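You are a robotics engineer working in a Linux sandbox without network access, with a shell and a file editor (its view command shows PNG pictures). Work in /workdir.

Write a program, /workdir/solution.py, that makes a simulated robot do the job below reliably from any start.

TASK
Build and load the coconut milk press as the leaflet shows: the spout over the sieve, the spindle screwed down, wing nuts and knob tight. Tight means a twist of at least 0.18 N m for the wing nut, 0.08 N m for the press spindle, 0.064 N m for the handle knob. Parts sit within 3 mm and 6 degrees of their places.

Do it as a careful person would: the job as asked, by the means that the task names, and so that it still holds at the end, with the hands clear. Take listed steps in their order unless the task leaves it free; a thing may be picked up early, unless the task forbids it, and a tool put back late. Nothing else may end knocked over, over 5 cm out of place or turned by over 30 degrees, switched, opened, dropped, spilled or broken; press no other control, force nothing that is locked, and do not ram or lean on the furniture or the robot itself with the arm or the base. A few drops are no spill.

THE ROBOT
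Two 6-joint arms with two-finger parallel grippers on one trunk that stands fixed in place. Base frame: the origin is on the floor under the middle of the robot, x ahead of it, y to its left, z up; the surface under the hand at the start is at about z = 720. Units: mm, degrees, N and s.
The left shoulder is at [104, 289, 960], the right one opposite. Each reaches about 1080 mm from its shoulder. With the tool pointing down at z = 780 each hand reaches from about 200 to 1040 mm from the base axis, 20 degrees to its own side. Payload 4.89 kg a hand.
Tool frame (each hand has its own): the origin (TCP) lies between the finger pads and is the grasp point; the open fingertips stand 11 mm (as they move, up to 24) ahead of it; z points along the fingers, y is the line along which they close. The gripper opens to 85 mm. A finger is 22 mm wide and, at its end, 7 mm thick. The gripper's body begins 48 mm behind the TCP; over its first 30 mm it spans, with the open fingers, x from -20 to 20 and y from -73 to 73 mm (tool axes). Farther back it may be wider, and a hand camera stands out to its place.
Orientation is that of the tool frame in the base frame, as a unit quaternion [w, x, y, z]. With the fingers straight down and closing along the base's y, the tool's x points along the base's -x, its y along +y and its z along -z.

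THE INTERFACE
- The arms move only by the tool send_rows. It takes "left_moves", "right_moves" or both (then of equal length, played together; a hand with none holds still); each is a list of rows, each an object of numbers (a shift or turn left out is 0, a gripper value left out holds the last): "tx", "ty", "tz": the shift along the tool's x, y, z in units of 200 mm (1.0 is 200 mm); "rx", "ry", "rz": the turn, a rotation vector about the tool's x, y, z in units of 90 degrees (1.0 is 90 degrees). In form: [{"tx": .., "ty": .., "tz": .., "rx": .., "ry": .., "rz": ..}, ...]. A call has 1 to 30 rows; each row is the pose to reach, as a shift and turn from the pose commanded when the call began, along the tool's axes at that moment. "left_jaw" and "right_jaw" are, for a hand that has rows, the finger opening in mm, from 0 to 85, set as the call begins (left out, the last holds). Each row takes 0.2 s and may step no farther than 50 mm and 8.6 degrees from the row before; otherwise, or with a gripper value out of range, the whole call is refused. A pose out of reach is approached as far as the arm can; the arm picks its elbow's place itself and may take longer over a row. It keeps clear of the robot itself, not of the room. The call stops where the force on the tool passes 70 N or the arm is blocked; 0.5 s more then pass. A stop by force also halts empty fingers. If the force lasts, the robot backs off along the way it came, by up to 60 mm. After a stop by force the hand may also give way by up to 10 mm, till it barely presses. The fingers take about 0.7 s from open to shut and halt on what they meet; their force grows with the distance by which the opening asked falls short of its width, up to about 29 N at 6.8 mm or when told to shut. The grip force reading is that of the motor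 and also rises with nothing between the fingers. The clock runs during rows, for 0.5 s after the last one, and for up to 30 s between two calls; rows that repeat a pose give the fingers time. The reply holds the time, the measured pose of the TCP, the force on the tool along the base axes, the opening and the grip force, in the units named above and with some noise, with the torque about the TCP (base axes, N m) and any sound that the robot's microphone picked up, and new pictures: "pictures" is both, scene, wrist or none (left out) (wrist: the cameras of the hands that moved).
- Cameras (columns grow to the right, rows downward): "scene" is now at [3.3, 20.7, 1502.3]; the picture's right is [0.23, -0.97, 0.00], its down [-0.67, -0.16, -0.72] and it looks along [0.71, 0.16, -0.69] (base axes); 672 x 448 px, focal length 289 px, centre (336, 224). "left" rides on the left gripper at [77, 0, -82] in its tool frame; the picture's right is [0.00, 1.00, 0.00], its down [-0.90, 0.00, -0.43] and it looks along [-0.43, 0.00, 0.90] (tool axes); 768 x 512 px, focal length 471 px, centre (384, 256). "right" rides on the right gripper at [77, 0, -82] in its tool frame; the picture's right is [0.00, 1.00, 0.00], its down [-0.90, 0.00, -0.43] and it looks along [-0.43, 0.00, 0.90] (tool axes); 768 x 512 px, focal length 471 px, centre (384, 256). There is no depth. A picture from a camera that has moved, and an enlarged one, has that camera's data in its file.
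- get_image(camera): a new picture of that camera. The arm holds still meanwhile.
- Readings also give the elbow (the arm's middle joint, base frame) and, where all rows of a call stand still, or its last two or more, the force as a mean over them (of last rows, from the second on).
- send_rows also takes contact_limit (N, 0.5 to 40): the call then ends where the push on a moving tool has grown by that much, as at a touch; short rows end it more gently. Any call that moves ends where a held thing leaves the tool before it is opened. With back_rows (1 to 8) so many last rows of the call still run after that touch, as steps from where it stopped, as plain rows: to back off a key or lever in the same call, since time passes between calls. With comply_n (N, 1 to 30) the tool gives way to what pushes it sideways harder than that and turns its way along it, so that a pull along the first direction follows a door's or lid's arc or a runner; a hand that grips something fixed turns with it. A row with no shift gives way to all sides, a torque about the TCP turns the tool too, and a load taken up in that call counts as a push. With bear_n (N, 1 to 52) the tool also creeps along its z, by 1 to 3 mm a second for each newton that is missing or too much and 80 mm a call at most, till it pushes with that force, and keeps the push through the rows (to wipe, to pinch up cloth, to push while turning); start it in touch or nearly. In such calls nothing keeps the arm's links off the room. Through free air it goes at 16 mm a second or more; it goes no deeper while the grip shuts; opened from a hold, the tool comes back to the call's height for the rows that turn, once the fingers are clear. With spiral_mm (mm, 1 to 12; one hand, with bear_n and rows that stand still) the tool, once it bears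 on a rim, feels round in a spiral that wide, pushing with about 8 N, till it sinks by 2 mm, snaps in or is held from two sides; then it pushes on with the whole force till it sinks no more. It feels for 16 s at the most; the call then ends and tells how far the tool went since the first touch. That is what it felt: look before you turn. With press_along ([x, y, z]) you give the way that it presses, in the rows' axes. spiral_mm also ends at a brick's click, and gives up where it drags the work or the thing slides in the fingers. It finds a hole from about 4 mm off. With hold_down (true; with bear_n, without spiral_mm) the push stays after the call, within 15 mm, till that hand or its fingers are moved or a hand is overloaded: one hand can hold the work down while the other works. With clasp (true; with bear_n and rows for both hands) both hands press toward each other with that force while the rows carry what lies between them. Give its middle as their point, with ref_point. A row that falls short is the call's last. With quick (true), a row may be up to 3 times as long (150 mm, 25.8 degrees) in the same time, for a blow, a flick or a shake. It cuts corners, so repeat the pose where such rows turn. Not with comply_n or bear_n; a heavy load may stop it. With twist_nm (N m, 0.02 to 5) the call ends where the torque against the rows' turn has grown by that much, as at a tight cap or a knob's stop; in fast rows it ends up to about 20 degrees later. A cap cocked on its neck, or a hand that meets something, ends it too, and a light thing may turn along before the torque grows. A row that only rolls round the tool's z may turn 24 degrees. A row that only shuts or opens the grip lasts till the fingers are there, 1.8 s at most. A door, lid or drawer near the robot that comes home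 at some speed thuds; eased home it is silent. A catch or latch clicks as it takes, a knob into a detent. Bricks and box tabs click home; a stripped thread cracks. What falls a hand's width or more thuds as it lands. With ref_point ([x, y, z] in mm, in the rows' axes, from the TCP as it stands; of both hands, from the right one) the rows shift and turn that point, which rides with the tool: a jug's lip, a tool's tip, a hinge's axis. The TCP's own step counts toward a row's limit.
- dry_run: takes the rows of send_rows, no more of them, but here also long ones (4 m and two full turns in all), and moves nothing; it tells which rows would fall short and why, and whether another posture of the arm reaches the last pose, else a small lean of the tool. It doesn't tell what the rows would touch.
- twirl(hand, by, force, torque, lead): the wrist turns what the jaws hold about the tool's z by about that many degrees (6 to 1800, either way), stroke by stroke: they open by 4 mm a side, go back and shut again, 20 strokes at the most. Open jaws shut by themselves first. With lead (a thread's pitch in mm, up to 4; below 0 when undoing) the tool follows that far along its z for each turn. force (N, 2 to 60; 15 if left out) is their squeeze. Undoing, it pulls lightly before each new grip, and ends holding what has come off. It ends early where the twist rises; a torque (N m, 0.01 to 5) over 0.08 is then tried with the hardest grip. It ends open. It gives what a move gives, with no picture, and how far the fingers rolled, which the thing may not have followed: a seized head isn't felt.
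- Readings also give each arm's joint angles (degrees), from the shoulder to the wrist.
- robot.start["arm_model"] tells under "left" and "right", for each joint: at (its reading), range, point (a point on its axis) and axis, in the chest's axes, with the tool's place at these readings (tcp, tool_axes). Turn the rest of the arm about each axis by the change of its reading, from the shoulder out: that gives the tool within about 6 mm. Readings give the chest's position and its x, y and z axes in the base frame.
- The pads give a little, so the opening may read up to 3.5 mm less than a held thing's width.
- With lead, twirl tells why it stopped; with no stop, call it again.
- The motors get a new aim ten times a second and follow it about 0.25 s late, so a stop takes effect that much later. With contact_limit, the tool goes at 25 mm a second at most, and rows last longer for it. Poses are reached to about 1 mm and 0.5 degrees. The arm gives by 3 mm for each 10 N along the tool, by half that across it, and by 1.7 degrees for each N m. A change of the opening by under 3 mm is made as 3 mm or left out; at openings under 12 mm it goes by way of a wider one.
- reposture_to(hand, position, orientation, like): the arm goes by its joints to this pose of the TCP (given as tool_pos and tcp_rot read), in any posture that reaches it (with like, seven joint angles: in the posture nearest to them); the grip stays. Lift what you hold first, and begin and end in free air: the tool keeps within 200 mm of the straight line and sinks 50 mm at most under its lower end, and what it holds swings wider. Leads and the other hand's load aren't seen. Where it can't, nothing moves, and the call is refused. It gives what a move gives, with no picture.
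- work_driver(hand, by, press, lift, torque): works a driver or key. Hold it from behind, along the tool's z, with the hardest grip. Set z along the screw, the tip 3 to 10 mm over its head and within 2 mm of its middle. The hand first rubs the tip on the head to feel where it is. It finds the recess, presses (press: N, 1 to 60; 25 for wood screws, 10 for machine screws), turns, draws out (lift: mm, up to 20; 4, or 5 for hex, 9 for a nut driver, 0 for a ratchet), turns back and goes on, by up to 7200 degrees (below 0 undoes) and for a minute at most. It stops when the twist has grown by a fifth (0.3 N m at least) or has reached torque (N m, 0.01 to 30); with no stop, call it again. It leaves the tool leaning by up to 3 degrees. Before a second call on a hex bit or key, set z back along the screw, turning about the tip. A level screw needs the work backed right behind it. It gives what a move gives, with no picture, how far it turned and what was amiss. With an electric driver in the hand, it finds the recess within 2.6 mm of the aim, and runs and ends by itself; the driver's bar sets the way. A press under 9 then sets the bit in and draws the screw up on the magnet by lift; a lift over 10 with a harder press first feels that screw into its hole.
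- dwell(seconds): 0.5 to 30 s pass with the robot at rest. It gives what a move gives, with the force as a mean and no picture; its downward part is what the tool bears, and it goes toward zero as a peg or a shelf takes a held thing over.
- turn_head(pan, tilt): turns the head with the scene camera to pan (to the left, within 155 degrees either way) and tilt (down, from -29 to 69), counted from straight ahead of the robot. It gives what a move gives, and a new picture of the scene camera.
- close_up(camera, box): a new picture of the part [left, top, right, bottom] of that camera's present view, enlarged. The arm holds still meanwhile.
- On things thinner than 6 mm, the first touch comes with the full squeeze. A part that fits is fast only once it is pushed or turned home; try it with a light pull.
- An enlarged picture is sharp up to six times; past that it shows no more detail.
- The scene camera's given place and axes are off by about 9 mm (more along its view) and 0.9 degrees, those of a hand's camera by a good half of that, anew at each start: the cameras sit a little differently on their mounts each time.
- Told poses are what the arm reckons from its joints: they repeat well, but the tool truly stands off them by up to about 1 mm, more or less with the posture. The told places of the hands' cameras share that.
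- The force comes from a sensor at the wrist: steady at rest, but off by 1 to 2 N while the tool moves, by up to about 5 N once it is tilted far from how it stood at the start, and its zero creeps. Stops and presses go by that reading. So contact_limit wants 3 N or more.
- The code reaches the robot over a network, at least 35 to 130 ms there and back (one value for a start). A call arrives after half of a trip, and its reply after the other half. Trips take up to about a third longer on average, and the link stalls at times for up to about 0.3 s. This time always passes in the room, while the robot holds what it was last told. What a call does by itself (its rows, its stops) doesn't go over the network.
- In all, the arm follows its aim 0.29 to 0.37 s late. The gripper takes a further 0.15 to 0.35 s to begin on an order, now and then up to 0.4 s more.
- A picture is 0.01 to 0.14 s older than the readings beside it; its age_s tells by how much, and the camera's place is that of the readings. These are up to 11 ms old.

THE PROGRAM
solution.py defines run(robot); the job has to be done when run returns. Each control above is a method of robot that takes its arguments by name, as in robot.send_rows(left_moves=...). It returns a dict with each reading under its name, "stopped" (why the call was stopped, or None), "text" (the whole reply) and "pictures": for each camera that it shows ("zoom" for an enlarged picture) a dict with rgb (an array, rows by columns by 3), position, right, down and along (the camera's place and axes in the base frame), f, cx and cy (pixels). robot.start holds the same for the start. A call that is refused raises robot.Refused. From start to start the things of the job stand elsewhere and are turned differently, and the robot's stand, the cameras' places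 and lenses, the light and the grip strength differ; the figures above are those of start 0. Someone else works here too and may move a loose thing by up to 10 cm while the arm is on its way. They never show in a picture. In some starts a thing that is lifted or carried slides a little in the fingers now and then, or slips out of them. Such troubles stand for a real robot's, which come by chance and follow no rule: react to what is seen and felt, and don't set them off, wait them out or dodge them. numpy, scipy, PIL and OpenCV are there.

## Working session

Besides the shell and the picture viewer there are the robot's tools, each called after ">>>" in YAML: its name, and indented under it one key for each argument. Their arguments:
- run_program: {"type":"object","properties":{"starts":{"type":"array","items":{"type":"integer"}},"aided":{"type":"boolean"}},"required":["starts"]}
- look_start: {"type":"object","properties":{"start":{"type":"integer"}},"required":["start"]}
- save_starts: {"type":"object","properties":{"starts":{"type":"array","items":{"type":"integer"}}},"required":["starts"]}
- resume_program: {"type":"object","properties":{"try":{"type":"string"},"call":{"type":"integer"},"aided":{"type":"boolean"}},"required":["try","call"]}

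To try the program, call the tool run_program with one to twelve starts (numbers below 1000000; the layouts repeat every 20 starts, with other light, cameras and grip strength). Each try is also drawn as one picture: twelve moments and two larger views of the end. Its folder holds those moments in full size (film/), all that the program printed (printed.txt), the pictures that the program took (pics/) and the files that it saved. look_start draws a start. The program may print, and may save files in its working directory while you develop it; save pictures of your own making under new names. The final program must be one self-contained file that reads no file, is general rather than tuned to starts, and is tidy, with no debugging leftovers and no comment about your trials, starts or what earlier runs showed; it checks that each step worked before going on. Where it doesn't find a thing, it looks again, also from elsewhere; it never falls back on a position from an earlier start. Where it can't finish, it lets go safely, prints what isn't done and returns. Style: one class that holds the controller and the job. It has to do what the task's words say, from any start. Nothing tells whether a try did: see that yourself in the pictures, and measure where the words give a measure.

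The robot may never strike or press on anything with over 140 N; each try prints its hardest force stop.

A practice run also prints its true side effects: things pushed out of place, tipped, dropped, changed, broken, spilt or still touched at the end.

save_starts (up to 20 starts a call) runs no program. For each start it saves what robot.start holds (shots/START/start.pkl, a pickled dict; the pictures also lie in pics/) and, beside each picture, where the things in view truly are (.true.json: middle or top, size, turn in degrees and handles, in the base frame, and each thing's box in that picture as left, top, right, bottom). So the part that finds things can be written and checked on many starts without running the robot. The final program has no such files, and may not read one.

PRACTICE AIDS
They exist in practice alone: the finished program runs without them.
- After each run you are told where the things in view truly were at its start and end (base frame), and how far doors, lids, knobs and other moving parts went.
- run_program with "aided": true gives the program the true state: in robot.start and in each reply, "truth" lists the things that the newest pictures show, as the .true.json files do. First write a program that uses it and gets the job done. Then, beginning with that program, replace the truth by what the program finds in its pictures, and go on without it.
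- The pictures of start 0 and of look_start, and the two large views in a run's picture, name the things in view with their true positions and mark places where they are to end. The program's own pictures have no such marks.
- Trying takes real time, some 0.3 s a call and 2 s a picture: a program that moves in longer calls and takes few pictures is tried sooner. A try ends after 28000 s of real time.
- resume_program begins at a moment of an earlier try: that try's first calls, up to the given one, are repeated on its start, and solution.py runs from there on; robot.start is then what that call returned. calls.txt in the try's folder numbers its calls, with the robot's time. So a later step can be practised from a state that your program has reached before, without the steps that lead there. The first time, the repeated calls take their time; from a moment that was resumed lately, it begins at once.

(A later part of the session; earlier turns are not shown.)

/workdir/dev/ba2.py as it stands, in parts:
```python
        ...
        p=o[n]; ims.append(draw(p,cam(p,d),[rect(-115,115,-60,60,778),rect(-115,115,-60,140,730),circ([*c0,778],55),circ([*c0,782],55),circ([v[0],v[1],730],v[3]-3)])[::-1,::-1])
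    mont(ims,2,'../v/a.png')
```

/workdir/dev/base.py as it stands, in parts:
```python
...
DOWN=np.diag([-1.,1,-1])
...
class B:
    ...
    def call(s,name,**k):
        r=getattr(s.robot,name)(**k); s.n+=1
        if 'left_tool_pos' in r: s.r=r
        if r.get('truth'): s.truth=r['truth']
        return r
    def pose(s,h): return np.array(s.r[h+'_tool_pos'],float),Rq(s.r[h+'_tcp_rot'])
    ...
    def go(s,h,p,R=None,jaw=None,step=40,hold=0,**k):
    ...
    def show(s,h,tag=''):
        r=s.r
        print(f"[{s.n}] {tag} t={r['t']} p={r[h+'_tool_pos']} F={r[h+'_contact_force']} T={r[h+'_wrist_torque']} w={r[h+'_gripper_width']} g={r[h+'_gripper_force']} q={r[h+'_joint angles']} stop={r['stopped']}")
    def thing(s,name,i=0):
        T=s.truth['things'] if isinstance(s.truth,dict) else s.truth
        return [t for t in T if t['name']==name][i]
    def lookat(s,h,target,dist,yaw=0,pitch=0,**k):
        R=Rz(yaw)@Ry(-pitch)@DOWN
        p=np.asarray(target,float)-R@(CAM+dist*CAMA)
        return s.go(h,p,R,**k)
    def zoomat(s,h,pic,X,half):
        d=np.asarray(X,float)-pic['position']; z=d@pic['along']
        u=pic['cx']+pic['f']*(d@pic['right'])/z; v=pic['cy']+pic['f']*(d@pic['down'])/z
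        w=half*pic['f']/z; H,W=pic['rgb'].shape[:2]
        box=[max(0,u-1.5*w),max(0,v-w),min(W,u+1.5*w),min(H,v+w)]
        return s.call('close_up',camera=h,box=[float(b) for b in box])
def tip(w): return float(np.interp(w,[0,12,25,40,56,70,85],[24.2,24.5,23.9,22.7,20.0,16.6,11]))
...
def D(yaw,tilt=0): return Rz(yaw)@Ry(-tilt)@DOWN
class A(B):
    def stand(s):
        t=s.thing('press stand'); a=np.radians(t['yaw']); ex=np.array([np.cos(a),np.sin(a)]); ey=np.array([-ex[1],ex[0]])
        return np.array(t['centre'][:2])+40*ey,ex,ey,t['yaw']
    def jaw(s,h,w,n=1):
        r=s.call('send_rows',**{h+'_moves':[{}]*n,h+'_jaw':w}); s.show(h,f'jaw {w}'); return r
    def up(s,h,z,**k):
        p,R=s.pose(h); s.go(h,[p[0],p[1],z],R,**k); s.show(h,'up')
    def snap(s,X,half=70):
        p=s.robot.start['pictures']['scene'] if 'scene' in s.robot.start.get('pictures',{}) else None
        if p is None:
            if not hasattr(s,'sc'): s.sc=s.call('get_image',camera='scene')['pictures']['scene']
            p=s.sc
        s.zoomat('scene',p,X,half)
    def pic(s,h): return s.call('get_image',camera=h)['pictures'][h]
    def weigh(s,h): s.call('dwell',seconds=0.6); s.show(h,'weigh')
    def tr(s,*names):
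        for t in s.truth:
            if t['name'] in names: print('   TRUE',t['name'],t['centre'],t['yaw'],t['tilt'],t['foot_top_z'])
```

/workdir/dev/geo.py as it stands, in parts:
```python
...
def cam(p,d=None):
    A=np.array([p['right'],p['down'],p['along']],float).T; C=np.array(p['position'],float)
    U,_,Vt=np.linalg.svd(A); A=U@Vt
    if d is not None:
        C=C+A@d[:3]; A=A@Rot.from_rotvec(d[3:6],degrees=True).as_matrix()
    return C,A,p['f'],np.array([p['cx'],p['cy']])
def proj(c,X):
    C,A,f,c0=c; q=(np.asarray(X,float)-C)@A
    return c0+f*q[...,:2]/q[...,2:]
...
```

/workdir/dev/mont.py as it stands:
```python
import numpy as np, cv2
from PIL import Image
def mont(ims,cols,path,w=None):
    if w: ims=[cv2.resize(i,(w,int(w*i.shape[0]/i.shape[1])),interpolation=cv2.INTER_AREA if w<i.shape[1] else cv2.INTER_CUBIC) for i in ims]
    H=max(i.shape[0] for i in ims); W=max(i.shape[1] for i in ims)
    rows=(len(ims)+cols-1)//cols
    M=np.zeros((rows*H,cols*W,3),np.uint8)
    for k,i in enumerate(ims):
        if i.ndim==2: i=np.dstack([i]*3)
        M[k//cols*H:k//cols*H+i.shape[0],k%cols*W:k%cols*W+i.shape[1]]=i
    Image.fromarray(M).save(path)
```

```bash
cd /workdir; sed -e 's/ q=.*stop=/ /' $(ls -d runs/* | tail -1)/printed.txt | cut -c1-170
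```

```text
===== catch beaker
[6] at t=8.2 p=[609.0, 270.1, 762.0] F=[0.7, 0.2, 0.6] T=[-0.02, 0.1, 0.01] w=72.4 g=0.0 None
[7] weigh t=9.4 p=[609.0, 270.1, 762.0] F=[0.3, 0.1, 1.0] T=[-0.01, 0.04, 0.01] w=72.4 g=0.0 None
[8] jaw 49 t=10.9 p=[609.0, 270.1, 762.0] F=[0.7, 0.2, 0.9] T=[-0.04, 0.09, 0.02] w=49.1 g=0.0 None
[9] up t=12.4 p=[608.8, 270.2, 776.7] F=[0.1, 0.0, 0.2] T=[-0.02, 0.0, -0.01] w=49.1 g=0.1 None
[10] weigh t=13.6 p=[608.8, 270.2, 776.5] F=[0.2, 0.1, -0.1] T=[-0.03, 0.03, -0.01] w=49.1 g=0.0 None
   TRUE catch beaker [605.0, 308.0, 742.0] -86.0 0 [724.0, 760.0]
[12] up t=15.5 p=[608.7, 269.3, 1000.6] F=[0.2, 0.4, 0.6] T=[-0.07, 0.03, -0.02] w=49.1 g=0.0 None
[14] above t=20.4 p=[730.2, 109.2, 794.6] F=[0.6, 0.0, 0.3] T=[0.0, 0.08, 0.01] w=49.1 g=0.0 None
   TRUE catch beaker [605.0, 308.0, 742.0] -86.0 0 [724.0, 760.0]
[16] set, expect 770.2 t=24.1 p=[729.9, 108.2, 767.0] F=[0.4, 0.3, 0.6] T=[-0.03, 0.05, 0.01] w=49.1 g=0.1 None
[18] jaw 72 t=25.5 p=[729.9, 108.2, 767.0] F=[0.3, 0.2, 0.8] T=[-0.03, 0.04, 0.0] w=72.4 g=0.0 None
[19] up t=27.0 p=[729.4, 108.4, 799.8] F=[0.4, 0.0, 0.1] T=[-0.01, 0.06, -0.02] w=72.4 g=0.0 None
[20] up t=28.9 p=[728.6, 108.1, 1000.1] F=[0.4, 0.2, -0.5] T=[-0.03, 0.07, -0.01] w=72.4 g=0.0 None
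   TRUE press stand [718.0, 54.0, 817.0] 168.0 0 [720.0, 915.0]
   TRUE catch beaker [605.0, 308.0, 742.0] -86.0 0 [724.0, 760.0]
===== milk sieve
[24] at t=35.0 p=[699.4, 275.6, 755.1] F=[0.2, 0.5, 0.2] T=[-0.06, 0.01, 0.01] w=72.4 g=0.0 None
[25] weigh t=36.1 p=[699.4, 275.7, 755.1] F=[0.2, 0.3, 0.3] T=[-0.04, 0.02, 0.01] w=72.4 g=0.0 None
[26] jaw 52 t=37.8 p=[699.4, 275.7, 755.3] F=[0.2, 0.4, 0.5] T=[-0.06, 0.01, 0.02] w=57.6 g=30.7 None
[27] up t=39.1 p=[699.2, 275.9, 768.9] F=[0.3, -0.2, -0.7] T=[0.02, 0.05, -0.01] w=57.6 g=29.7 None
[28] weigh t=40.3 p=[699.2, 275.9, 768.6] F=[0.3, -0.2, -0.6] T=[0.02, 0.04, 0.0] w=57.6 g=29.7 None
   TRUE milk sieve [699.0, 275.0, 748.0] -86.0 1 [737.0, 760.0]
[30] up t=42.3 p=[698.9, 275.6, 1000.7] F=[0.0, 0.5, 0.1] T=[-0.07, -0.01, -0.01] w=57.6 g=30.7 None
[32] above t=47.5 p=[729.0, 110.4, 809.5] F=[0.2, 0.0, 0.5] T=[0.0, 0.02, 0.0] w=57.6 g=29.6 None
   TRUE milk sieve [729.0, 110.0, 789.0] -8.0 1 [778.0, 800.0]
[34] set, expect 784.5 t=51.3 p=[729.9, 109.1, 779.9] F=[0.5, 0.1, 0.1] T=[-0.01, 0.05, 0.01] w=57.6 g=30.0 None
[36] jaw 72 t=52.7 p=[729.9, 108.5, 780.3] F=[0.5, 0.6, 0.0] T=[-0.08, 0.08, 0.01] w=72.4 g=0.1 None
[37] up t=54.2 p=[729.8, 108.4, 814.3] F=[0.5, 0.2, -0.1] T=[-0.03, 0.06, -0.02] w=72.4 g=0.0 None
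[38] up t=55.9 p=[730.4, 107.6, 1000.0] F=[-0.4, 0.3, -0.3] T=[-0.06, -0.07, 0.0] w=72.4 g=0.2 None
   TRUE press stand [718.0, 54.0, 817.0] 168.0 0 [720.0, 915.0]
   TRUE milk sieve [722.0, 109.0, 746.0] -7.0 6 [733.0, 760.0]
===== drip pan
[42] at t=61.9 p=[769.5, 426.9, 748.0] F=[1.4, 0.8, 2.8] T=[-0.09, 0.11, -0.01] w=55.6 g=0.2 None
[43] weigh t=63.1 p=[769.3, 426.9, 747.9] F=[1.3, 0.7, 2.7] T=[-0.09, 0.09, 0.0] w=55.6 g=0.7 None
[44] jaw 85 t=64.6 p=[769.5, 426.8, 746.6] F=[0.1, 0.3, -1.0] T=[-0.05, 0.01, 0.01] w=85.7 g=0.1 None
[45] up t=66.1 p=[769.2, 426.8, 761.1] F=[0.3, 0.1, -1.0] T=[-0.02, 0.03, -0.02] w=85.7 g=0.0 None
[46] weigh t=67.3 p=[769.2, 426.7, 761.3] F=[0.5, 0.1, -1.0] T=[-0.02, 0.06, -0.01] w=85.7 g=0.1 None
   TRUE drip pan [752.0, 426.0, 757.0] -86.0 2 [742.0, 772.0]
[48] up t=69.2 p=[769.1, 426.7, 1000.4] F=[1.2, 0.1, -1.1] T=[-0.01, 0.15, -0.01] w=85.7 g=0.1 None
[50] above t=75.2 p=[708.0, 14.6, 830.4] F=[-4.6, 2.1, 12.1] T=[0.03, 0.75, -0.02] w=85.7 g=0.1 None
   TRUE drip pan [712.0, 31.0, 826.0] 168.0 2 [811.0, 840.0]
[52] set, expect 799.8 t=76.5 p=[708.9, 14.8, 830.2] F=[0.8, 1.0, 1.9] T=[-0.1, 0.25, -0.02] w=85.7 g=0.0 stopped in row 3 (left hand): the force on the tool changed by a
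[54] jaw 55 t=78.3 p=[708.9, 15.2, 831.5] F=[1.2, -0.7, 2.7] T=[0.09, 0.35, 0.06] w=55.6 g=0.1 None
[55] up t=79.2 p=[708.6, 15.1, 831.2] F=[-0.1, 0.1, 6.2] T=[0.08, 0.52, 0.05] w=55.6 g=0.1 None
[56] up t=80.9 p=[707.2, 16.1, 997.3] F=[0.6, -0.2, -0.5] T=[0.02, 0.08, -0.01] w=55.6 g=0.0 None
   TRUE press stand [718.0, 54.0, 817.0] 168.0 0 [720.0, 915.0]
   TRUE drip pan [714.0, 32.0, 791.0] 168.0 0 [778.0, 804.0]
===== strainer dish
[60] at t=86.7 p=[786.8, 297.1, 752.1] F=[0.3, 0.2, 1.4] T=[-0.05, 0.08, 0.0] w=35.6 g=0.0 None
[61] weigh t=87.9 p=[786.8, 297.1, 752.1] F=[0.4, 0.1, 1.1] T=[-0.02, 0.07, 0.0] w=35.6 g=0.2 None
[62] jaw 60 t=90.8 p=[786.7, 297.1, 751.8] F=[0.3, 0.2, 1.5] T=[-0.01, 0.06, 0.0] w=60.8 g=0.2 None
[63] up t=92.1 p=[786.6, 297.2, 765.7] F=[0.9, 0.0, -0.6] T=[0.0, 0.13, -0.02] w=60.5 g=0.1 None
[64] weigh t=93.3 p=[786.6, 297.2, 765.5] F=[0.9, 0.1, -0.8] T=[-0.03, 0.13, -0.01] w=60.5 g=0.0 None
   TRUE strainer dish [787.0, 297.0, 747.0] -86.0 0 [738.0, 757.0]
[66] up t=95.3 p=[786.7, 297.3, 1001.1] F=[0.5, 0.1, -0.2] T=[-0.02, 0.06, -0.02] w=59.9 g=0.1 None
[68] above t=100.3 p=[709.9, 14.2, 833.0] F=[0.8, 0.6, 0.0] T=[-0.07, 0.12, 0.0] w=59.9 g=0.0 None
   TRUE strainer dish [785.0, 290.0, 733.0] -84.0 0 [724.0, 743.0]
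[70] set, expect 807.5 t=104.1 p=[710.2, 14.8, 803.6] F=[0.5, 0.0, 0.6] T=[-0.01, 0.07, 0.01] w=59.9 g=0.1 None
[72] jaw 35 t=105.7 p=[710.3, 14.8, 805.3] F=[0.5, 0.2, 3.7] T=[0.0, 0.11, -0.02] w=34.7 g=0.0 None
[73] up t=107.2 p=[709.7, 15.4, 835.7] F=[0.3, 0.3, 0.3] T=[-0.03, 0.05, -0.02] w=35.3 g=0.1 None
[74] up t=108.9 p=[709.3, 15.3, 999.6] F=[1.1, 0.3, -0.1] T=[-0.04, 0.16, -0.02] w=35.3 g=0.2 None
   TRUE press stand [718.0, 54.0, 817.0] 168.0 0 [720.0, 915.0]
   TRUE strainer dish [785.0, 290.0, 733.0] -84.0 0 [724.0, 743.0]
===== press cylinder
[78] at t=115.3 p=[605.2, 434.9, 783.7] F=[0.2, 0.0, 0.3] T=[0.01, 0.02, 0.01] w=85.1 g=0.1 None
[79] weigh t=116.5 p=[605.3, 434.9, 783.9] F=[0.4, 0.0, 0.4] T=[-0.01, 0.04, 0.0] w=85.1 g=0.0 None
[80] jaw 65 t=118.4 p=[605.3, 434.9, 784.1] F=[0.5, 0.1, 0.1] T=[-0.02, 0.06, 0.01] w=72.0 g=38.8 None
[81] up t=119.7 p=[605.2, 435.1, 798.7] F=[0.6, 0.2, -0.8] T=[-0.02, 0.08, -0.01] w=72.0 g=39.2 None
[82] weigh t=120.9 p=[605.2, 435.1, 798.8] F=[0.6, -0.1, -0.9] T=[0.02, 0.08, -0.01] w=72.0 g=39.0 None
   TRUE press cylinder [604.0, 435.0, 772.0] -86.0 0 [739.0, 805.0]
[84] up t=122.9 p=[604.2, 435.8, 1000.1] F=[0.0, 0.4, -1.2] T=[-0.05, 0.0, -0.01] w=72.0 g=38.3 None
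[86] above t=128.7 p=[710.3, 15.2, 867.6] F=[0.3, 0.9, -0.9] T=[-0.12, 0.04, 0.0] w=72.0 g=39.3 None
   TRUE press cylinder [710.0, 15.0, 840.0] -98.0 1 [807.0, 874.0]
[88] set, expect 842.9 t=132.7 p=[709.9, 14.8, 842.3] F=[0.7, 0.2, 0.8] T=[0.04, 0.06, 0.0] w=72.0 g=38.6 stopped in row 15 (left hand): the force on the tool changed by 
[90] jaw 85 t=134.1 p=[709.9, 14.8, 842.3] F=[0.7, 0.0, 0.7] T=[0.0, 0.08, 0.01] w=85.1 g=0.1 None
[91] up t=135.6 p=[709.6, 14.7, 873.0] F=[0.7, -0.1, 0.1] T=[0.02, 0.1, -0.02] w=85.1 g=0.0 None
[92] up t=137.1 p=[709.3, 15.1, 1000.1] F=[0.5, 0.2, -0.3] T=[-0.01, 0.08, -0.03] w=85.1 g=0.0 None
   TRUE press stand [718.0, 54.0, 817.0] 168.0 0 [720.0, 915.0]
   TRUE press cylinder [709.0, 15.0, 815.0] -98.0 0 [782.0, 848.0]
===== coconut bundle
[96] at t=143.1 p=[648.3, 353.1, 758.3] F=[0.8, 0.4, 0.2] T=[-0.06, 0.12, 0.0] w=72.4 g=0.1 None
[97] weigh t=144.3 p=[648.3, 353.0, 758.2] F=[0.7, 0.5, 0.3] T=[-0.06, 0.11, 0.01] w=72.4 g=0.0 None
[98] jaw 52 t=145.8 p=[648.3, 353.0, 758.4] F=[0.7, 0.4, 0.4] T=[-0.07, 0.12, 0.01] w=55.6 g=17.6 None
[99] up t=147.1 p=[648.3, 352.9, 772.4] F=[0.8, 0.4, -0.6] T=[-0.05, 0.11, -0.01] w=55.6 g=17.5 None
[100] weigh t=148.3 p=[648.4, 352.9, 772.4] F=[0.5, 0.2, -0.6] T=[-0.03, 0.07, -0.01] w=55.6 g=18.1 None
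   TRUE coconut bundle [648.0, 353.0, 756.0] -86.0 0 [738.0, 774.0]
[102] up t=150.3 p=[647.9, 352.9, 1000.1] F=[0.1, 0.5, -0.7] T=[-0.06, 0.01, -0.01] w=55.6 g=18.4 None
[104] above t=155.3 p=[709.7, 14.8, 896.6] F=[0.7, 0.4, 0.1] T=[-0.07, 0.1, 0.0] w=55.6 g=18.2 None
   TRUE coconut bundle [710.0, 14.0, 880.0] -98.0 1 [862.0, 898.0]
[106] set, expect 871.0 t=158.7 p=[710.0, 14.6, 870.7] F=[0.7, 0.2, -0.3] T=[-0.02, 0.1, 0.0] w=55.6 g=18.6 None
[108] jaw 72 t=160.3 p=[710.0, 14.6, 870.7] F=[0.8, 0.0, 0.2] T=[0.01, 0.11, -0.01] w=72.0 g=0.0 None
[109] up t=161.8 p=[709.7, 14.6, 900.7] F=[0.4, 0.1, -0.8] T=[-0.01, 0.06, -0.02] w=72.0 g=0.0 None
[110] up t=163.1 p=[709.8, 14.6, 1000.8] F=[0.4, -0.5, -0.1] T=[0.08, 0.06, -0.02] w=72.0 g=0.1 None
   TRUE press stand [718.0, 54.0, 817.0] 168.0 0 [720.0, 915.0]
   TRUE coconut bundle [710.0, 16.0, 800.0] -97.0 0 [782.0, 818.0]
```

```bash
cd /workdir/dev; ls ../runs/009_start7/pics | grep png | tr '\n' ' '; cat > pm.py <<'E'
import sys,glob,numpy as np,cv2
from PIL import Image
from mont import mont
run=sorted(glob.glob(f'/workdir/runs/{sys.argv[1]}*'))[-1]
cols=int(sys.argv[2]); w=int(sys.argv[3]); ims=[]
fs=sorted(glob.glob(run+'/pics/*.png'))
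sel=[]
for a in sys.argv[4:]:
    if ':' in a:
        lo,hi=map(int,a.split(':')); sel+=[f for f in fs if lo<=int(f.split('/')[-1].split('_')[0])<=hi]
    else: sel+=[f for f in fs if int(f.split('/')[-1].split('_')[0])==int(a)]
for f in sel:
    im=np.array(Image.open(f).convert('RGB'))
    if im.shape[0]==512: im=im[::-1,::-1].copy()
    cv2.putText(im,f.split('/')[-1][:-4],(5,28),0,1,(255,255,0),2); ims.append(im)
mont(ims,cols,'/workdir/v/a.png',w=w)
E
```

```text
000_left.png 000_right.png 000_scene.png 002_left.png 003_scene.png 013_left.png 018_left.png 020_zoom.png 025_left.png 035_left.png 040_left.png 043_zoom.png 047_left.png 057_left.png 062_left.png 064_zoom.png 069_left.png 079_left.png 084_left.png 087_zoom.png 091_left.png 101_left.png 106_left.png 108_zoom.png 113_left.png 122_left.png 127_left.png 130_zoom.png 134_left.png 136_zoom.png 
```

```bash
cd /workdir/dev; python3 pm.py 009 3 500 35 40 57 79 101 106 122 127 136
```

```text
(no output)
```

View /workdir/v/a.png

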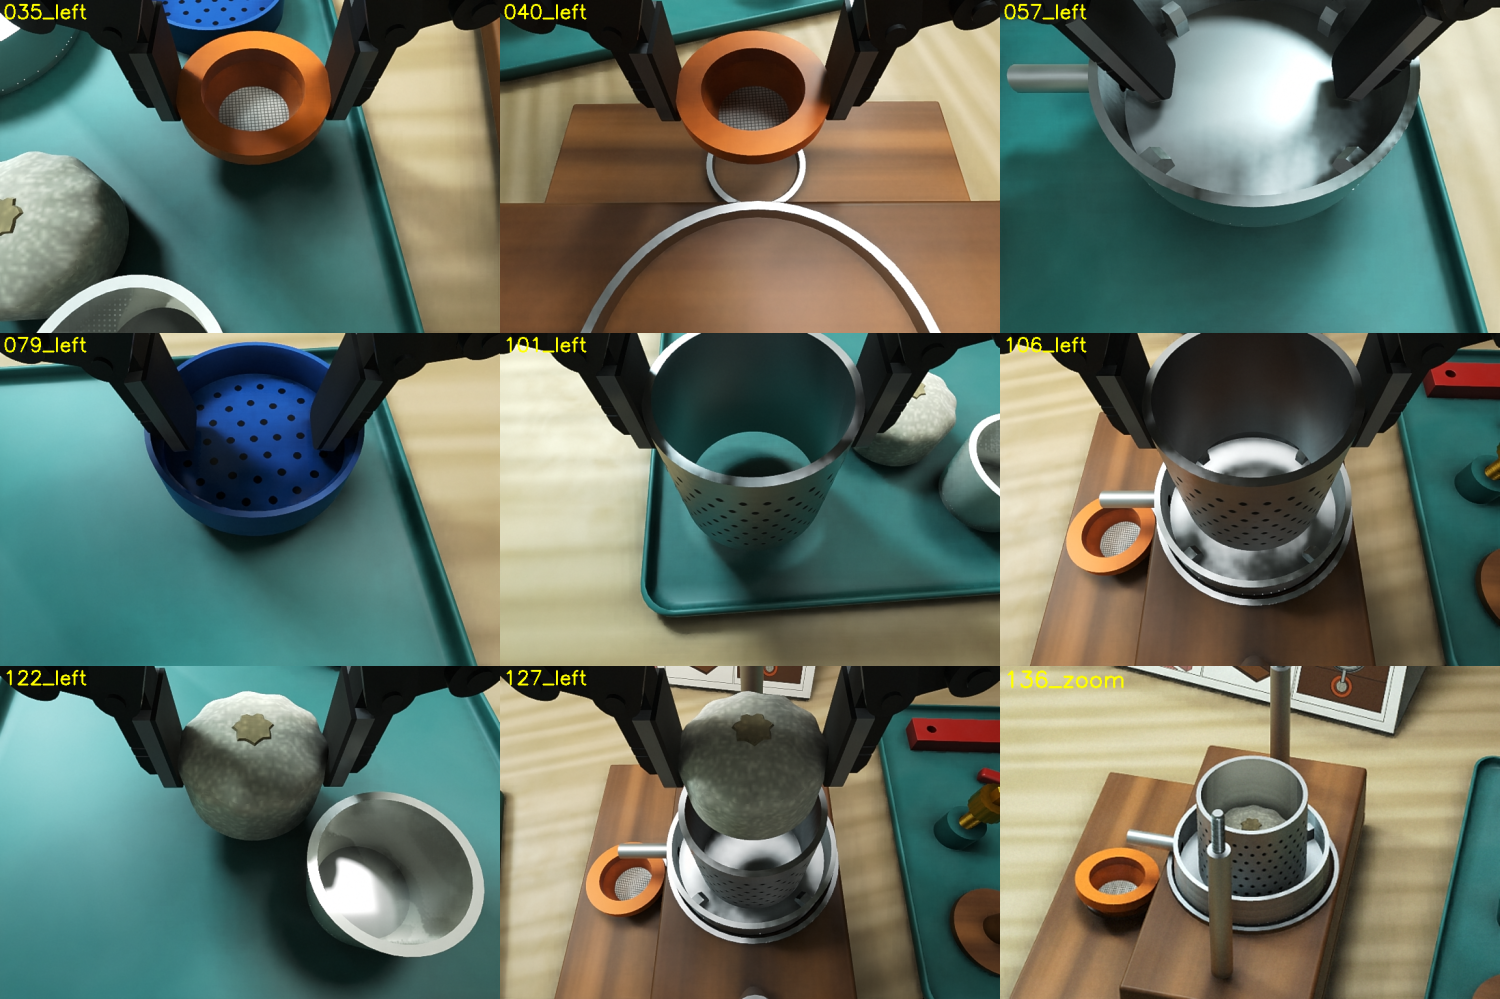

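```bash
cd /workdir; cat > dev/p1.py <<'E'
import pickle
def run(robot):
    b=A(robot); out={}
    b.go('right',[600,-300,1000],D(0),jaw=30)
    b.lookat('left',[600,-300,1110],520,-90,64.5); b.show('left')
    for y in (0,-90,90):
        b.go('right',[600,-300,1000],D(y),hold=2)
        p=b.pic('left'); z=b.zoomat('left',p,[600,-300,1110],150)['pictures']['zoom']; z['other']=b.pose('right'); out[y]=z
    pickle.dump(out,open('views.pkl','wb'))
E
cat dev/base.py dev/p1.py > solution.py
```

```text
(no output)
```

>>> run_program:
  starts: [0]

```text
start 0: the program ran to its end; ended at 15 s after 11 calls; force stops 0; side effects: none; picture: runs/010_start0/film.png
truly, at the start (base frame, mm): press stand middle [790.0, 154.0, 817.0], turned -176.0 degrees; catch beaker middle [698.0, 368.0, 742.0], turned -76.0 degrees; milk sieve middle [785.0, 389.0, 734.0], turned -76.0 degrees; drip pan middle [811.0, 545.0, 737.0], turned -76.0 degrees; strainer dish middle [869.0, 426.0, 733.0], turned -76.0 degrees; press cylinder middle [665.0, 530.0, 757.0], turned -76.0 degrees; coconut bundle middle [722.0, 456.0, 742.0], turned -76.0 degrees; wooden plunger middle [652.0, -54.0, 744.0], turned -86.0 degrees; cross beam middle [851.0, -117.0, 732.0], turned -86.0 degrees; turning handle middle [789.0, -166.0, 729.0], turned -86.0 degrees; wing nut middle [738.0, -245.0, 734.0], turned -155.0 degrees; wing nut middle [669.0, -153.0, 734.0], turned -156.0 degrees; press spindle middle [736.0, -39.0, 765.0], turned -86.0 degrees; handle knob middle [626.0, -219.0, 733.0], turned 118.0 degrees; teal spindle tray middle [746.0, -123.0, 733.0], turned -86.0 degrees; teal press tray middle [769.0, 473.0, 726.0], turned -76.0 degrees
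truly, at the end (base frame, mm): press stand middle [790.0, 154.0, 817.0], turned -176.0 degrees; catch beaker middle [698.0, 368.0, 742.0], turned -76.0 degrees; milk sieve middle [785.0, 389.0, 734.0], turned -76.0 degrees; drip pan middle [811.0, 545.0, 737.0], turned -76.0 degrees; strainer dish middle [869.0, 426.0, 733.0], turned -76.0 degrees; press cylinder middle [665.0, 530.0, 757.0], turned -76.0 degrees; coconut bundle middle [722.0, 456.0, 742.0], turned -76.0 degrees; wooden plunger middle [652.0, -54.0, 744.0], turned -86.0 degrees; cross beam middle [851.0, -117.0, 732.0], turned -86.0 degrees; turning handle middle [789.0, -166.0, 729.0], turned -86.0 degrees; wing nut middle [738.0, -245.0, 734.0], turned -155.0 degrees; wing nut middle [669.0, -153.0, 734.0], turned -156.0 degrees; press spindle middle [736.0, -39.0, 765.0], turned -86.0 degrees; handle knob middle [626.0, -219.0, 733.0], turned 118.0 degrees; teal spindle tray middle [746.0, -123.0, 733.0], turned -86.0 degrees
[2]  t=5.7 p=[599.3, 113.1, 1143.9] F=[-1.4, 0.4, -2.5] T=[-0.38, -0.2, 0.22] w=85.2 g=0.1 q=[-4.9, 7.6, 0.0, 99.6, 97.3, 25.9, -101.1] stop=None
```

```bash
cd /workdir/dev; cat > h.py <<'E'
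from geo import *
import glob
o=pickle.load(open(sorted(glob.glob('../runs/*/views.pkl'))[-1],'rb')); d,F=pickle.load(open('ba1.pkl','rb'))
ims=[]
for y,p in o.items():
    c=cam(p,d); P,R=p['other']
    # orthographic resample in the plane through the TCP facing the camera
    ax=R[:,0] if y==0 else R[:,1]
    u=np.arange(-150,150,0.5); v=np.arange(-290,40,0.5)
    off=0 if y==0 else 77
    X=P+u[None,:,None]*ax+v[:,None,None]*R[:,2]+off*R[:,0]
    uv=proj(c,X).astype(np.float32)-0.5
    im=cv2.remap(p['rgb'],uv[...,0],uv[...,1],cv2.INTER_LINEAR); im=(255*(im/255.)**0.5).astype(np.uint8)
    for t in range(-140,150,20):
        cv2.line(im,(int((t+150)*2),0),(int((t+150)*2),659),(0,120,0),1); cv2.putText(im,str(t),(int((t+150)*2)-12,650),0,0.35,(255,255,0),1)
    for t in range(-280,40,20):
        cv2.line(im,(0,int((t+290)*2)),(599,int((t+290)*2)),(0,120,0),1); cv2.putText(im,str(t),(0,int((t+290)*2)),0,0.35,(255,255,0),1)
    ims.append(im)
mont(ims,3,'../v/a.png')
E
python3 h.py
```

```text
(no output)
```

View /workdir/v/a.png

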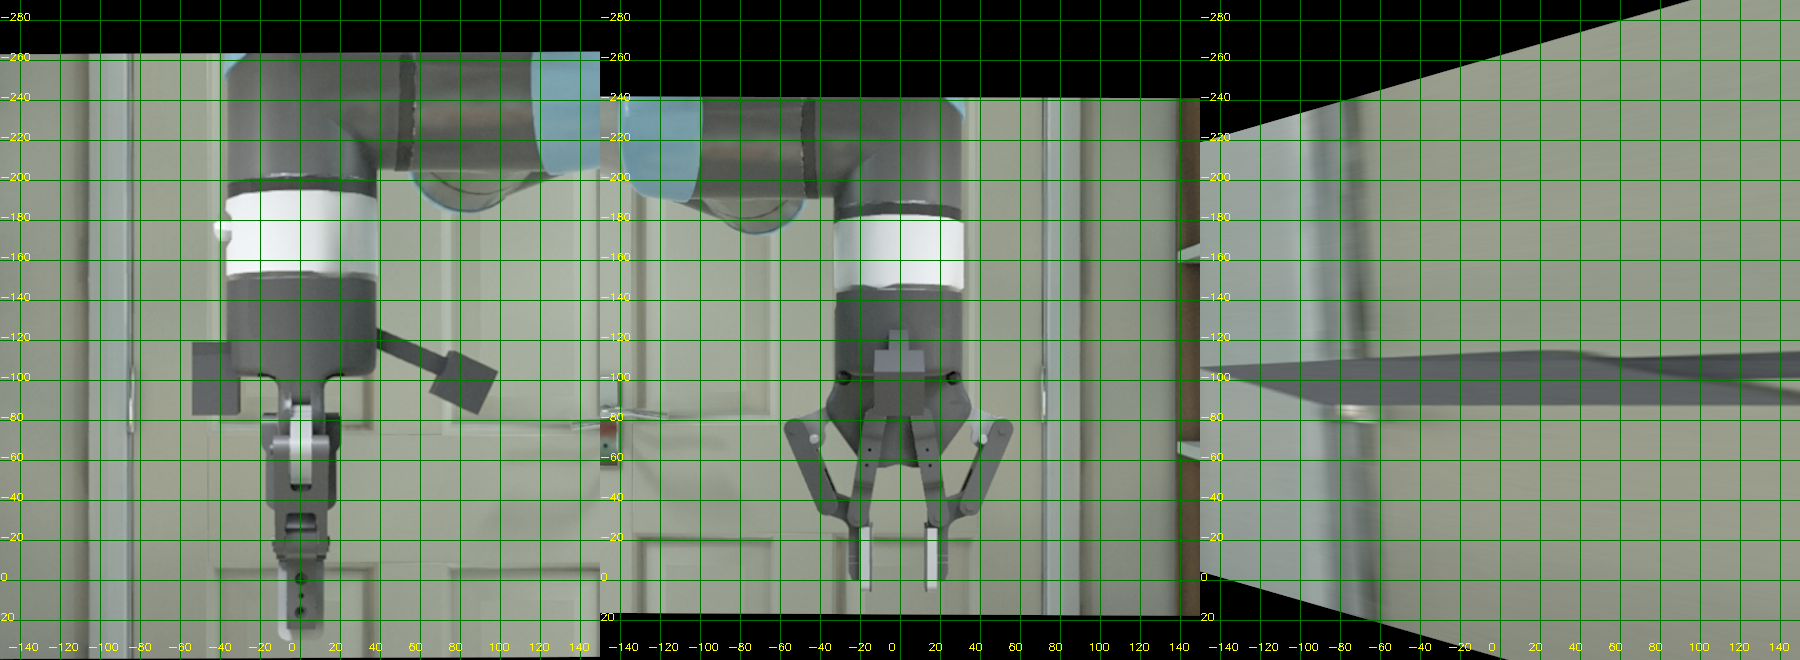

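```bash
cd /workdir; cat > dev/p1.py <<'E'
def near(y,ref,per=180): return ref+(y-ref+per/2)%per-per/2
def uv(a): return np.array([np.cos(np.radians(a)),np.sin(np.radians(a))])
def run(robot):
    b=A(robot); h='left'
    c,ex,ey,syaw=b.stand(); bk=c-96*ey
    b.go('right',[520,-350,1050])
    b.pic('left'); b.call('get_image',camera='scene')
    def pp(name,w,wo,wg,ztip,yaw,dst,dyaw,zdst,off=np.zeros(2),drop=False,above=25):
        t=b.thing(name); xy=np.array(t['centre'][:2])+off
        print('=====',name)
        z=ztip+tip(w)
        b.go(h,[*xy,900],D(yaw),jaw=wo); b.go(h,[*xy,z+50],D(yaw),hold=1); b.pic(h)
        t=b.thing(name); xy=np.array(t['centre'][:2])+off
        b.go(h,[*xy,z+30],D(yaw),hold=1)
        b.go(h,[*xy,z],D(yaw),step=5,contact_limit=6); b.show(h,'at')
        b.weigh(h)
        b.jaw(h,wg); b.up(h,z+15,step=5); b.weigh(h); b.pic(h); b.tr(name); b.up(h,1000)
        b.go(h,[*dst,1000],D(dyaw),step=30); zz=z-724+zdst
        b.go(h,[*dst,zz+above],D(dyaw),step=25,hold=1); b.show(h,'above'); b.pic(h); b.tr(name)
        b.go(h,[*dst,zz-(0 if drop else 4)],D(dyaw),step=2,contact_limit=5); b.show(h,f'set, expect {zz:.1f}')
        b.snap([*dst,zdst+30])
        b.jaw(h,wo); b.up(h,zz+30,step=10); b.up(h,1000); b.pic(h); b.tr(name,'press stand')
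    yb=near(syaw+90,0)
    pp('catch beaker',55,72,49,742,yb,bk,yb,732)
    pp('milk sieve',58,72,52,735,0,bk,yb,732+36-14)
    t=b.thing('drip pan'); dy=(syaw-t['yaw']+180)%360-180
    y0=near(t['yaw'],-dy/2,180)
    pp('drip pan',4,22,0,733,y0,c+50*ey,y0+dy,778,off=(17+50)*uv(t['yaw']+90))
    y=near(syaw,0)
    pp('strainer dish',81,85,74,736.5,0,c,y+25,782+10,drop=True)
    pp('press cylinder',72,85,65,768,0,c,y,785)
    pp('coconut bundle',56,72,52,738,0,c,y,785+66+2-14,drop=True)
    b.go(h,[520,350,1050],DOWN); b.snap([*c,820],110)
    h='right'
    pp('wooden plunger',22,34,15,745,0,c,y,785+36,above=40)
    t=b.thing('cross beam')
    y0=near(t['yaw'],-60); y1=near(syaw,0)
    pp('cross beam',30,48,0,726,y0,c,y1,885,above=40)
    b.snap([*c,880],110)
E
cat dev/base.py dev/p1.py > solution.py
```

```text
(no output)
```

>>> run_program:
  starts: [7]
  aided: true

```text
start 7: the program ran to its end; ended at 230 s after 166 calls; force stops 0; side effects: none; picture: runs/011_start7/film.png
truly, at the start (base frame, mm): press stand middle [718.0, 54.0, 817.0], turned 168.0 degrees; catch beaker middle [609.0, 270.0, 742.0], turned -86.0 degrees; milk sieve middle [699.0, 276.0, 734.0], turned -86.0 degrees; drip pan middle [752.0, 425.0, 737.0], turned -86.0 degrees; strainer dish middle [788.0, 297.0, 733.0], turned -86.0 degrees; press cylinder middle [605.0, 435.0, 757.0], turned -86.0 degrees; coconut bundle middle [648.0, 353.0, 742.0], turned -86.0 degrees; wooden plunger middle [629.0, -160.0, 744.0], turned -105.0 degrees; cross beam middle [798.0, -281.0, 732.0], turned -105.0 degrees; turning handle middle [730.0, -271.0, 729.0], turned -128.0 degrees; wing nut middle [647.0, -224.0, 734.0], turned 0.0 degrees; wing nut middle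 [697.0, -383.0, 734.0], turned 173.0 degrees; press spindle middle [713.0, -171.0, 765.0], turned -105.0 degrees; handle knob middle [570.0, -218.0, 733.0], turned -115.0 degrees; teal press tray middle [698.0, 361.0, 726.0], turned -86.0 degrees; teal spindle tray middle [697.0, -255.0, 733.0], turned -105.0 degrees
truly, at the end (base frame, mm): press stand middle [718.0, 54.0, 817.0], turned 168.0 degrees; catch beaker middle [729.0, 108.0, 752.0], turned -86.0 degrees; milk sieve middle [730.0, 109.0, 766.0], turned -8.0 degrees; drip pan middle [713.0, 31.0, 791.0], turned 170.0 degrees; strainer dish middle [709.0, 15.0, 791.0], turned -72.0 degrees; press cylinder middle [709.0, 15.0, 820.0], turned -98.0 degrees; coconut bundle middle [710.0, 15.0, 805.0], turned -93.0 degrees; wooden plunger middle [709.0, 14.0, 843.0], turned -117.0 degrees; cross beam middle [710.0, 15.0, 893.0], turned -12.0 degrees; turning handle middle [730.0, -271.0, 729.0], turned -128.0 degrees; wing nut middle [647.0, -224.0, 734.0], turned 0.0 degrees; press spindle middle [713.0, -171.0, 765.0], turned -105.0 degrees; handle knob middle [570.0, -218.0, 733.0], turned -115.0 degrees; teal press tray middle [698.0, 361.0, 726.0], turned -86.0 degrees; teal spindle tray middle [697.0, -255.0, 733.0], turned -105.0 degrees; press leaflet middle [1070.0, 66.0, 853.0], turned -111.0 degrees
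.7] F=[0.4, -0.4, -0.3] T=[0.04, 0.08, -0.01] w=34.4 g=0.0 q=[23.9, 44.6, 0.0, 64.0, 108.7, 90.1, 36.1] stop=None
[144] up t=201.3 p=[709.7, 14.7, 1000.1] F=[0.3, -0.2, -0.4] T=[0.02, 0.07, 0.01] w=34.4 g=0.0 q=[23.9, 41.1, 0.0, 54.4, 95.6, 90.1, 36.1] stop=None
   TRUE press stand [718.0, 54.0, 817.0] 168.0 0 [720.0, 915.0]
   TRUE wooden plunger [709.0, 14.0, 843.0] -117.0 0 [823.0, 863.0]
===== cross beam
[150] at t=209.3 p=[798.1, -281.3, 749.0] F=[-0.2, 0.0, 0.4] T=[0.01, -0.02, 0.0] w=48.4 g=0.0 q=[0.4, 50.6, 0.0, 77.0, 127.5, 90.0, 105.7] stop=None
[151] weigh t=210.5 p=[798.1, -281.3, 749.1] F=[-0.1, 0.0, 0.4] T=[0.0, 0.01, 0.01] w=48.4 g=0.1 q=[0.4, 50.5, 0.0, 77.0, 127.6, 90.0, 105.7] stop=None
[152] jaw 0 t=211.8 p=[798.0, -281.2, 749.2] F=[0.2, -0.5, 0.3] T=[0.22, 0.01, 0.0] w=30.1 g=39.6 q=[0.4, 50.5, 0.0, 77.0, 127.6, 90.0, 105.3] stop=None
[153] up t=213.3 p=[798.1, -281.2, 764.3] F=[0.1, -0.1, -2.8] T=[0.02, 0.03, 0.01] w=30.1 g=40.4 q=[0.4, 49.3, 0.0, 76.8, 126.1, 90.0, 105.3] stop=None
[154] weigh t=214.5 p=[798.1, -281.2, 764.2] F=[0.3, 0.1, -2.8] T=[0.0, 0.05, 0.0] w=30.1 g=39.6 q=[0.4, 49.3, 0.0, 76.8, 126.1, 90.0, 105.3] stop=None
   TRUE cross beam [798.0, -281.0, 747.0] -105.0 0 [739.0, 755.0]
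[156] up t=216.4 p=[797.3, -281.1, 999.7] F=[0.1, 0.0, -2.5] T=[0.0, 0.04, 0.0] w=30.1 g=39.4 q=[0.4, 36.2, 0.0, 62.7, 98.9, 90.0, 105.3] stop=None
[158] above t=220.9 p=[710.0, 14.6, 950.5] F=[0.3, -0.3, -2.1] T=[0.03, 0.04, 0.01] w=30.1 g=39.9 q=[23.9, 42.4, 0.0, 59.6, 102.1, 90.0, 36.0] stop=None
   TRUE cross beam [710.0, 14.0, 933.0] -12.0 0 [925.0, 941.0]
[160] set, expect 910.5 t=226.4 p=[710.1, 14.9, 910.5] F=[0.2, 0.0, -2.1] T=[0.0, 0.04, 0.02] w=30.1 g=40.1 q=[23.9, 43.9, 0.0, 62.9, 106.9, 90.0, 36.1] stop=stopped in row 23 (right hand): the force on the tool changed by as much as was asked; the commanded pose now lies on the row's line, as far along as the tool got
[162] jaw 48 t=227.8 p=[710.1, 14.9, 910.5] F=[0.1, 0.2, 0.2] T=[-0.03, 0.02, 0.02] w=47.5 g=0.0 q=[23.9, 43.9, 0.0, 62.9, 106.9, 90.0, 36.1] stop=None
[163] up t=229.1 p=[709.6, 14.8, 939.9] F=[-0.1, 0.1, -0.2] T=[-0.02, -0.01, 0.01] w=47.5 g=0.1 q=[23.9, 42.7, 0.0, 60.6, 103.4, 90.0, 36.1] stop=None
[164] up t=230.2 p=[709.7, 14.7, 1000.2] F=[0.1, -0.1, -0.4] T=[0.02, 0.03, 0.0] w=47.5 g=0.0 q=[23.9, 41.1, 0.0, 54.4, 95.6, 90.0, 36.1] stop=None
   TRUE press stand [718.0, 54.0, 817.0] 168.0 0 [720.0, 915.0]
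   TRUE cross beam [710.0, 15.0, 893.0] -12.0 0 [885.0, 901.0]
```

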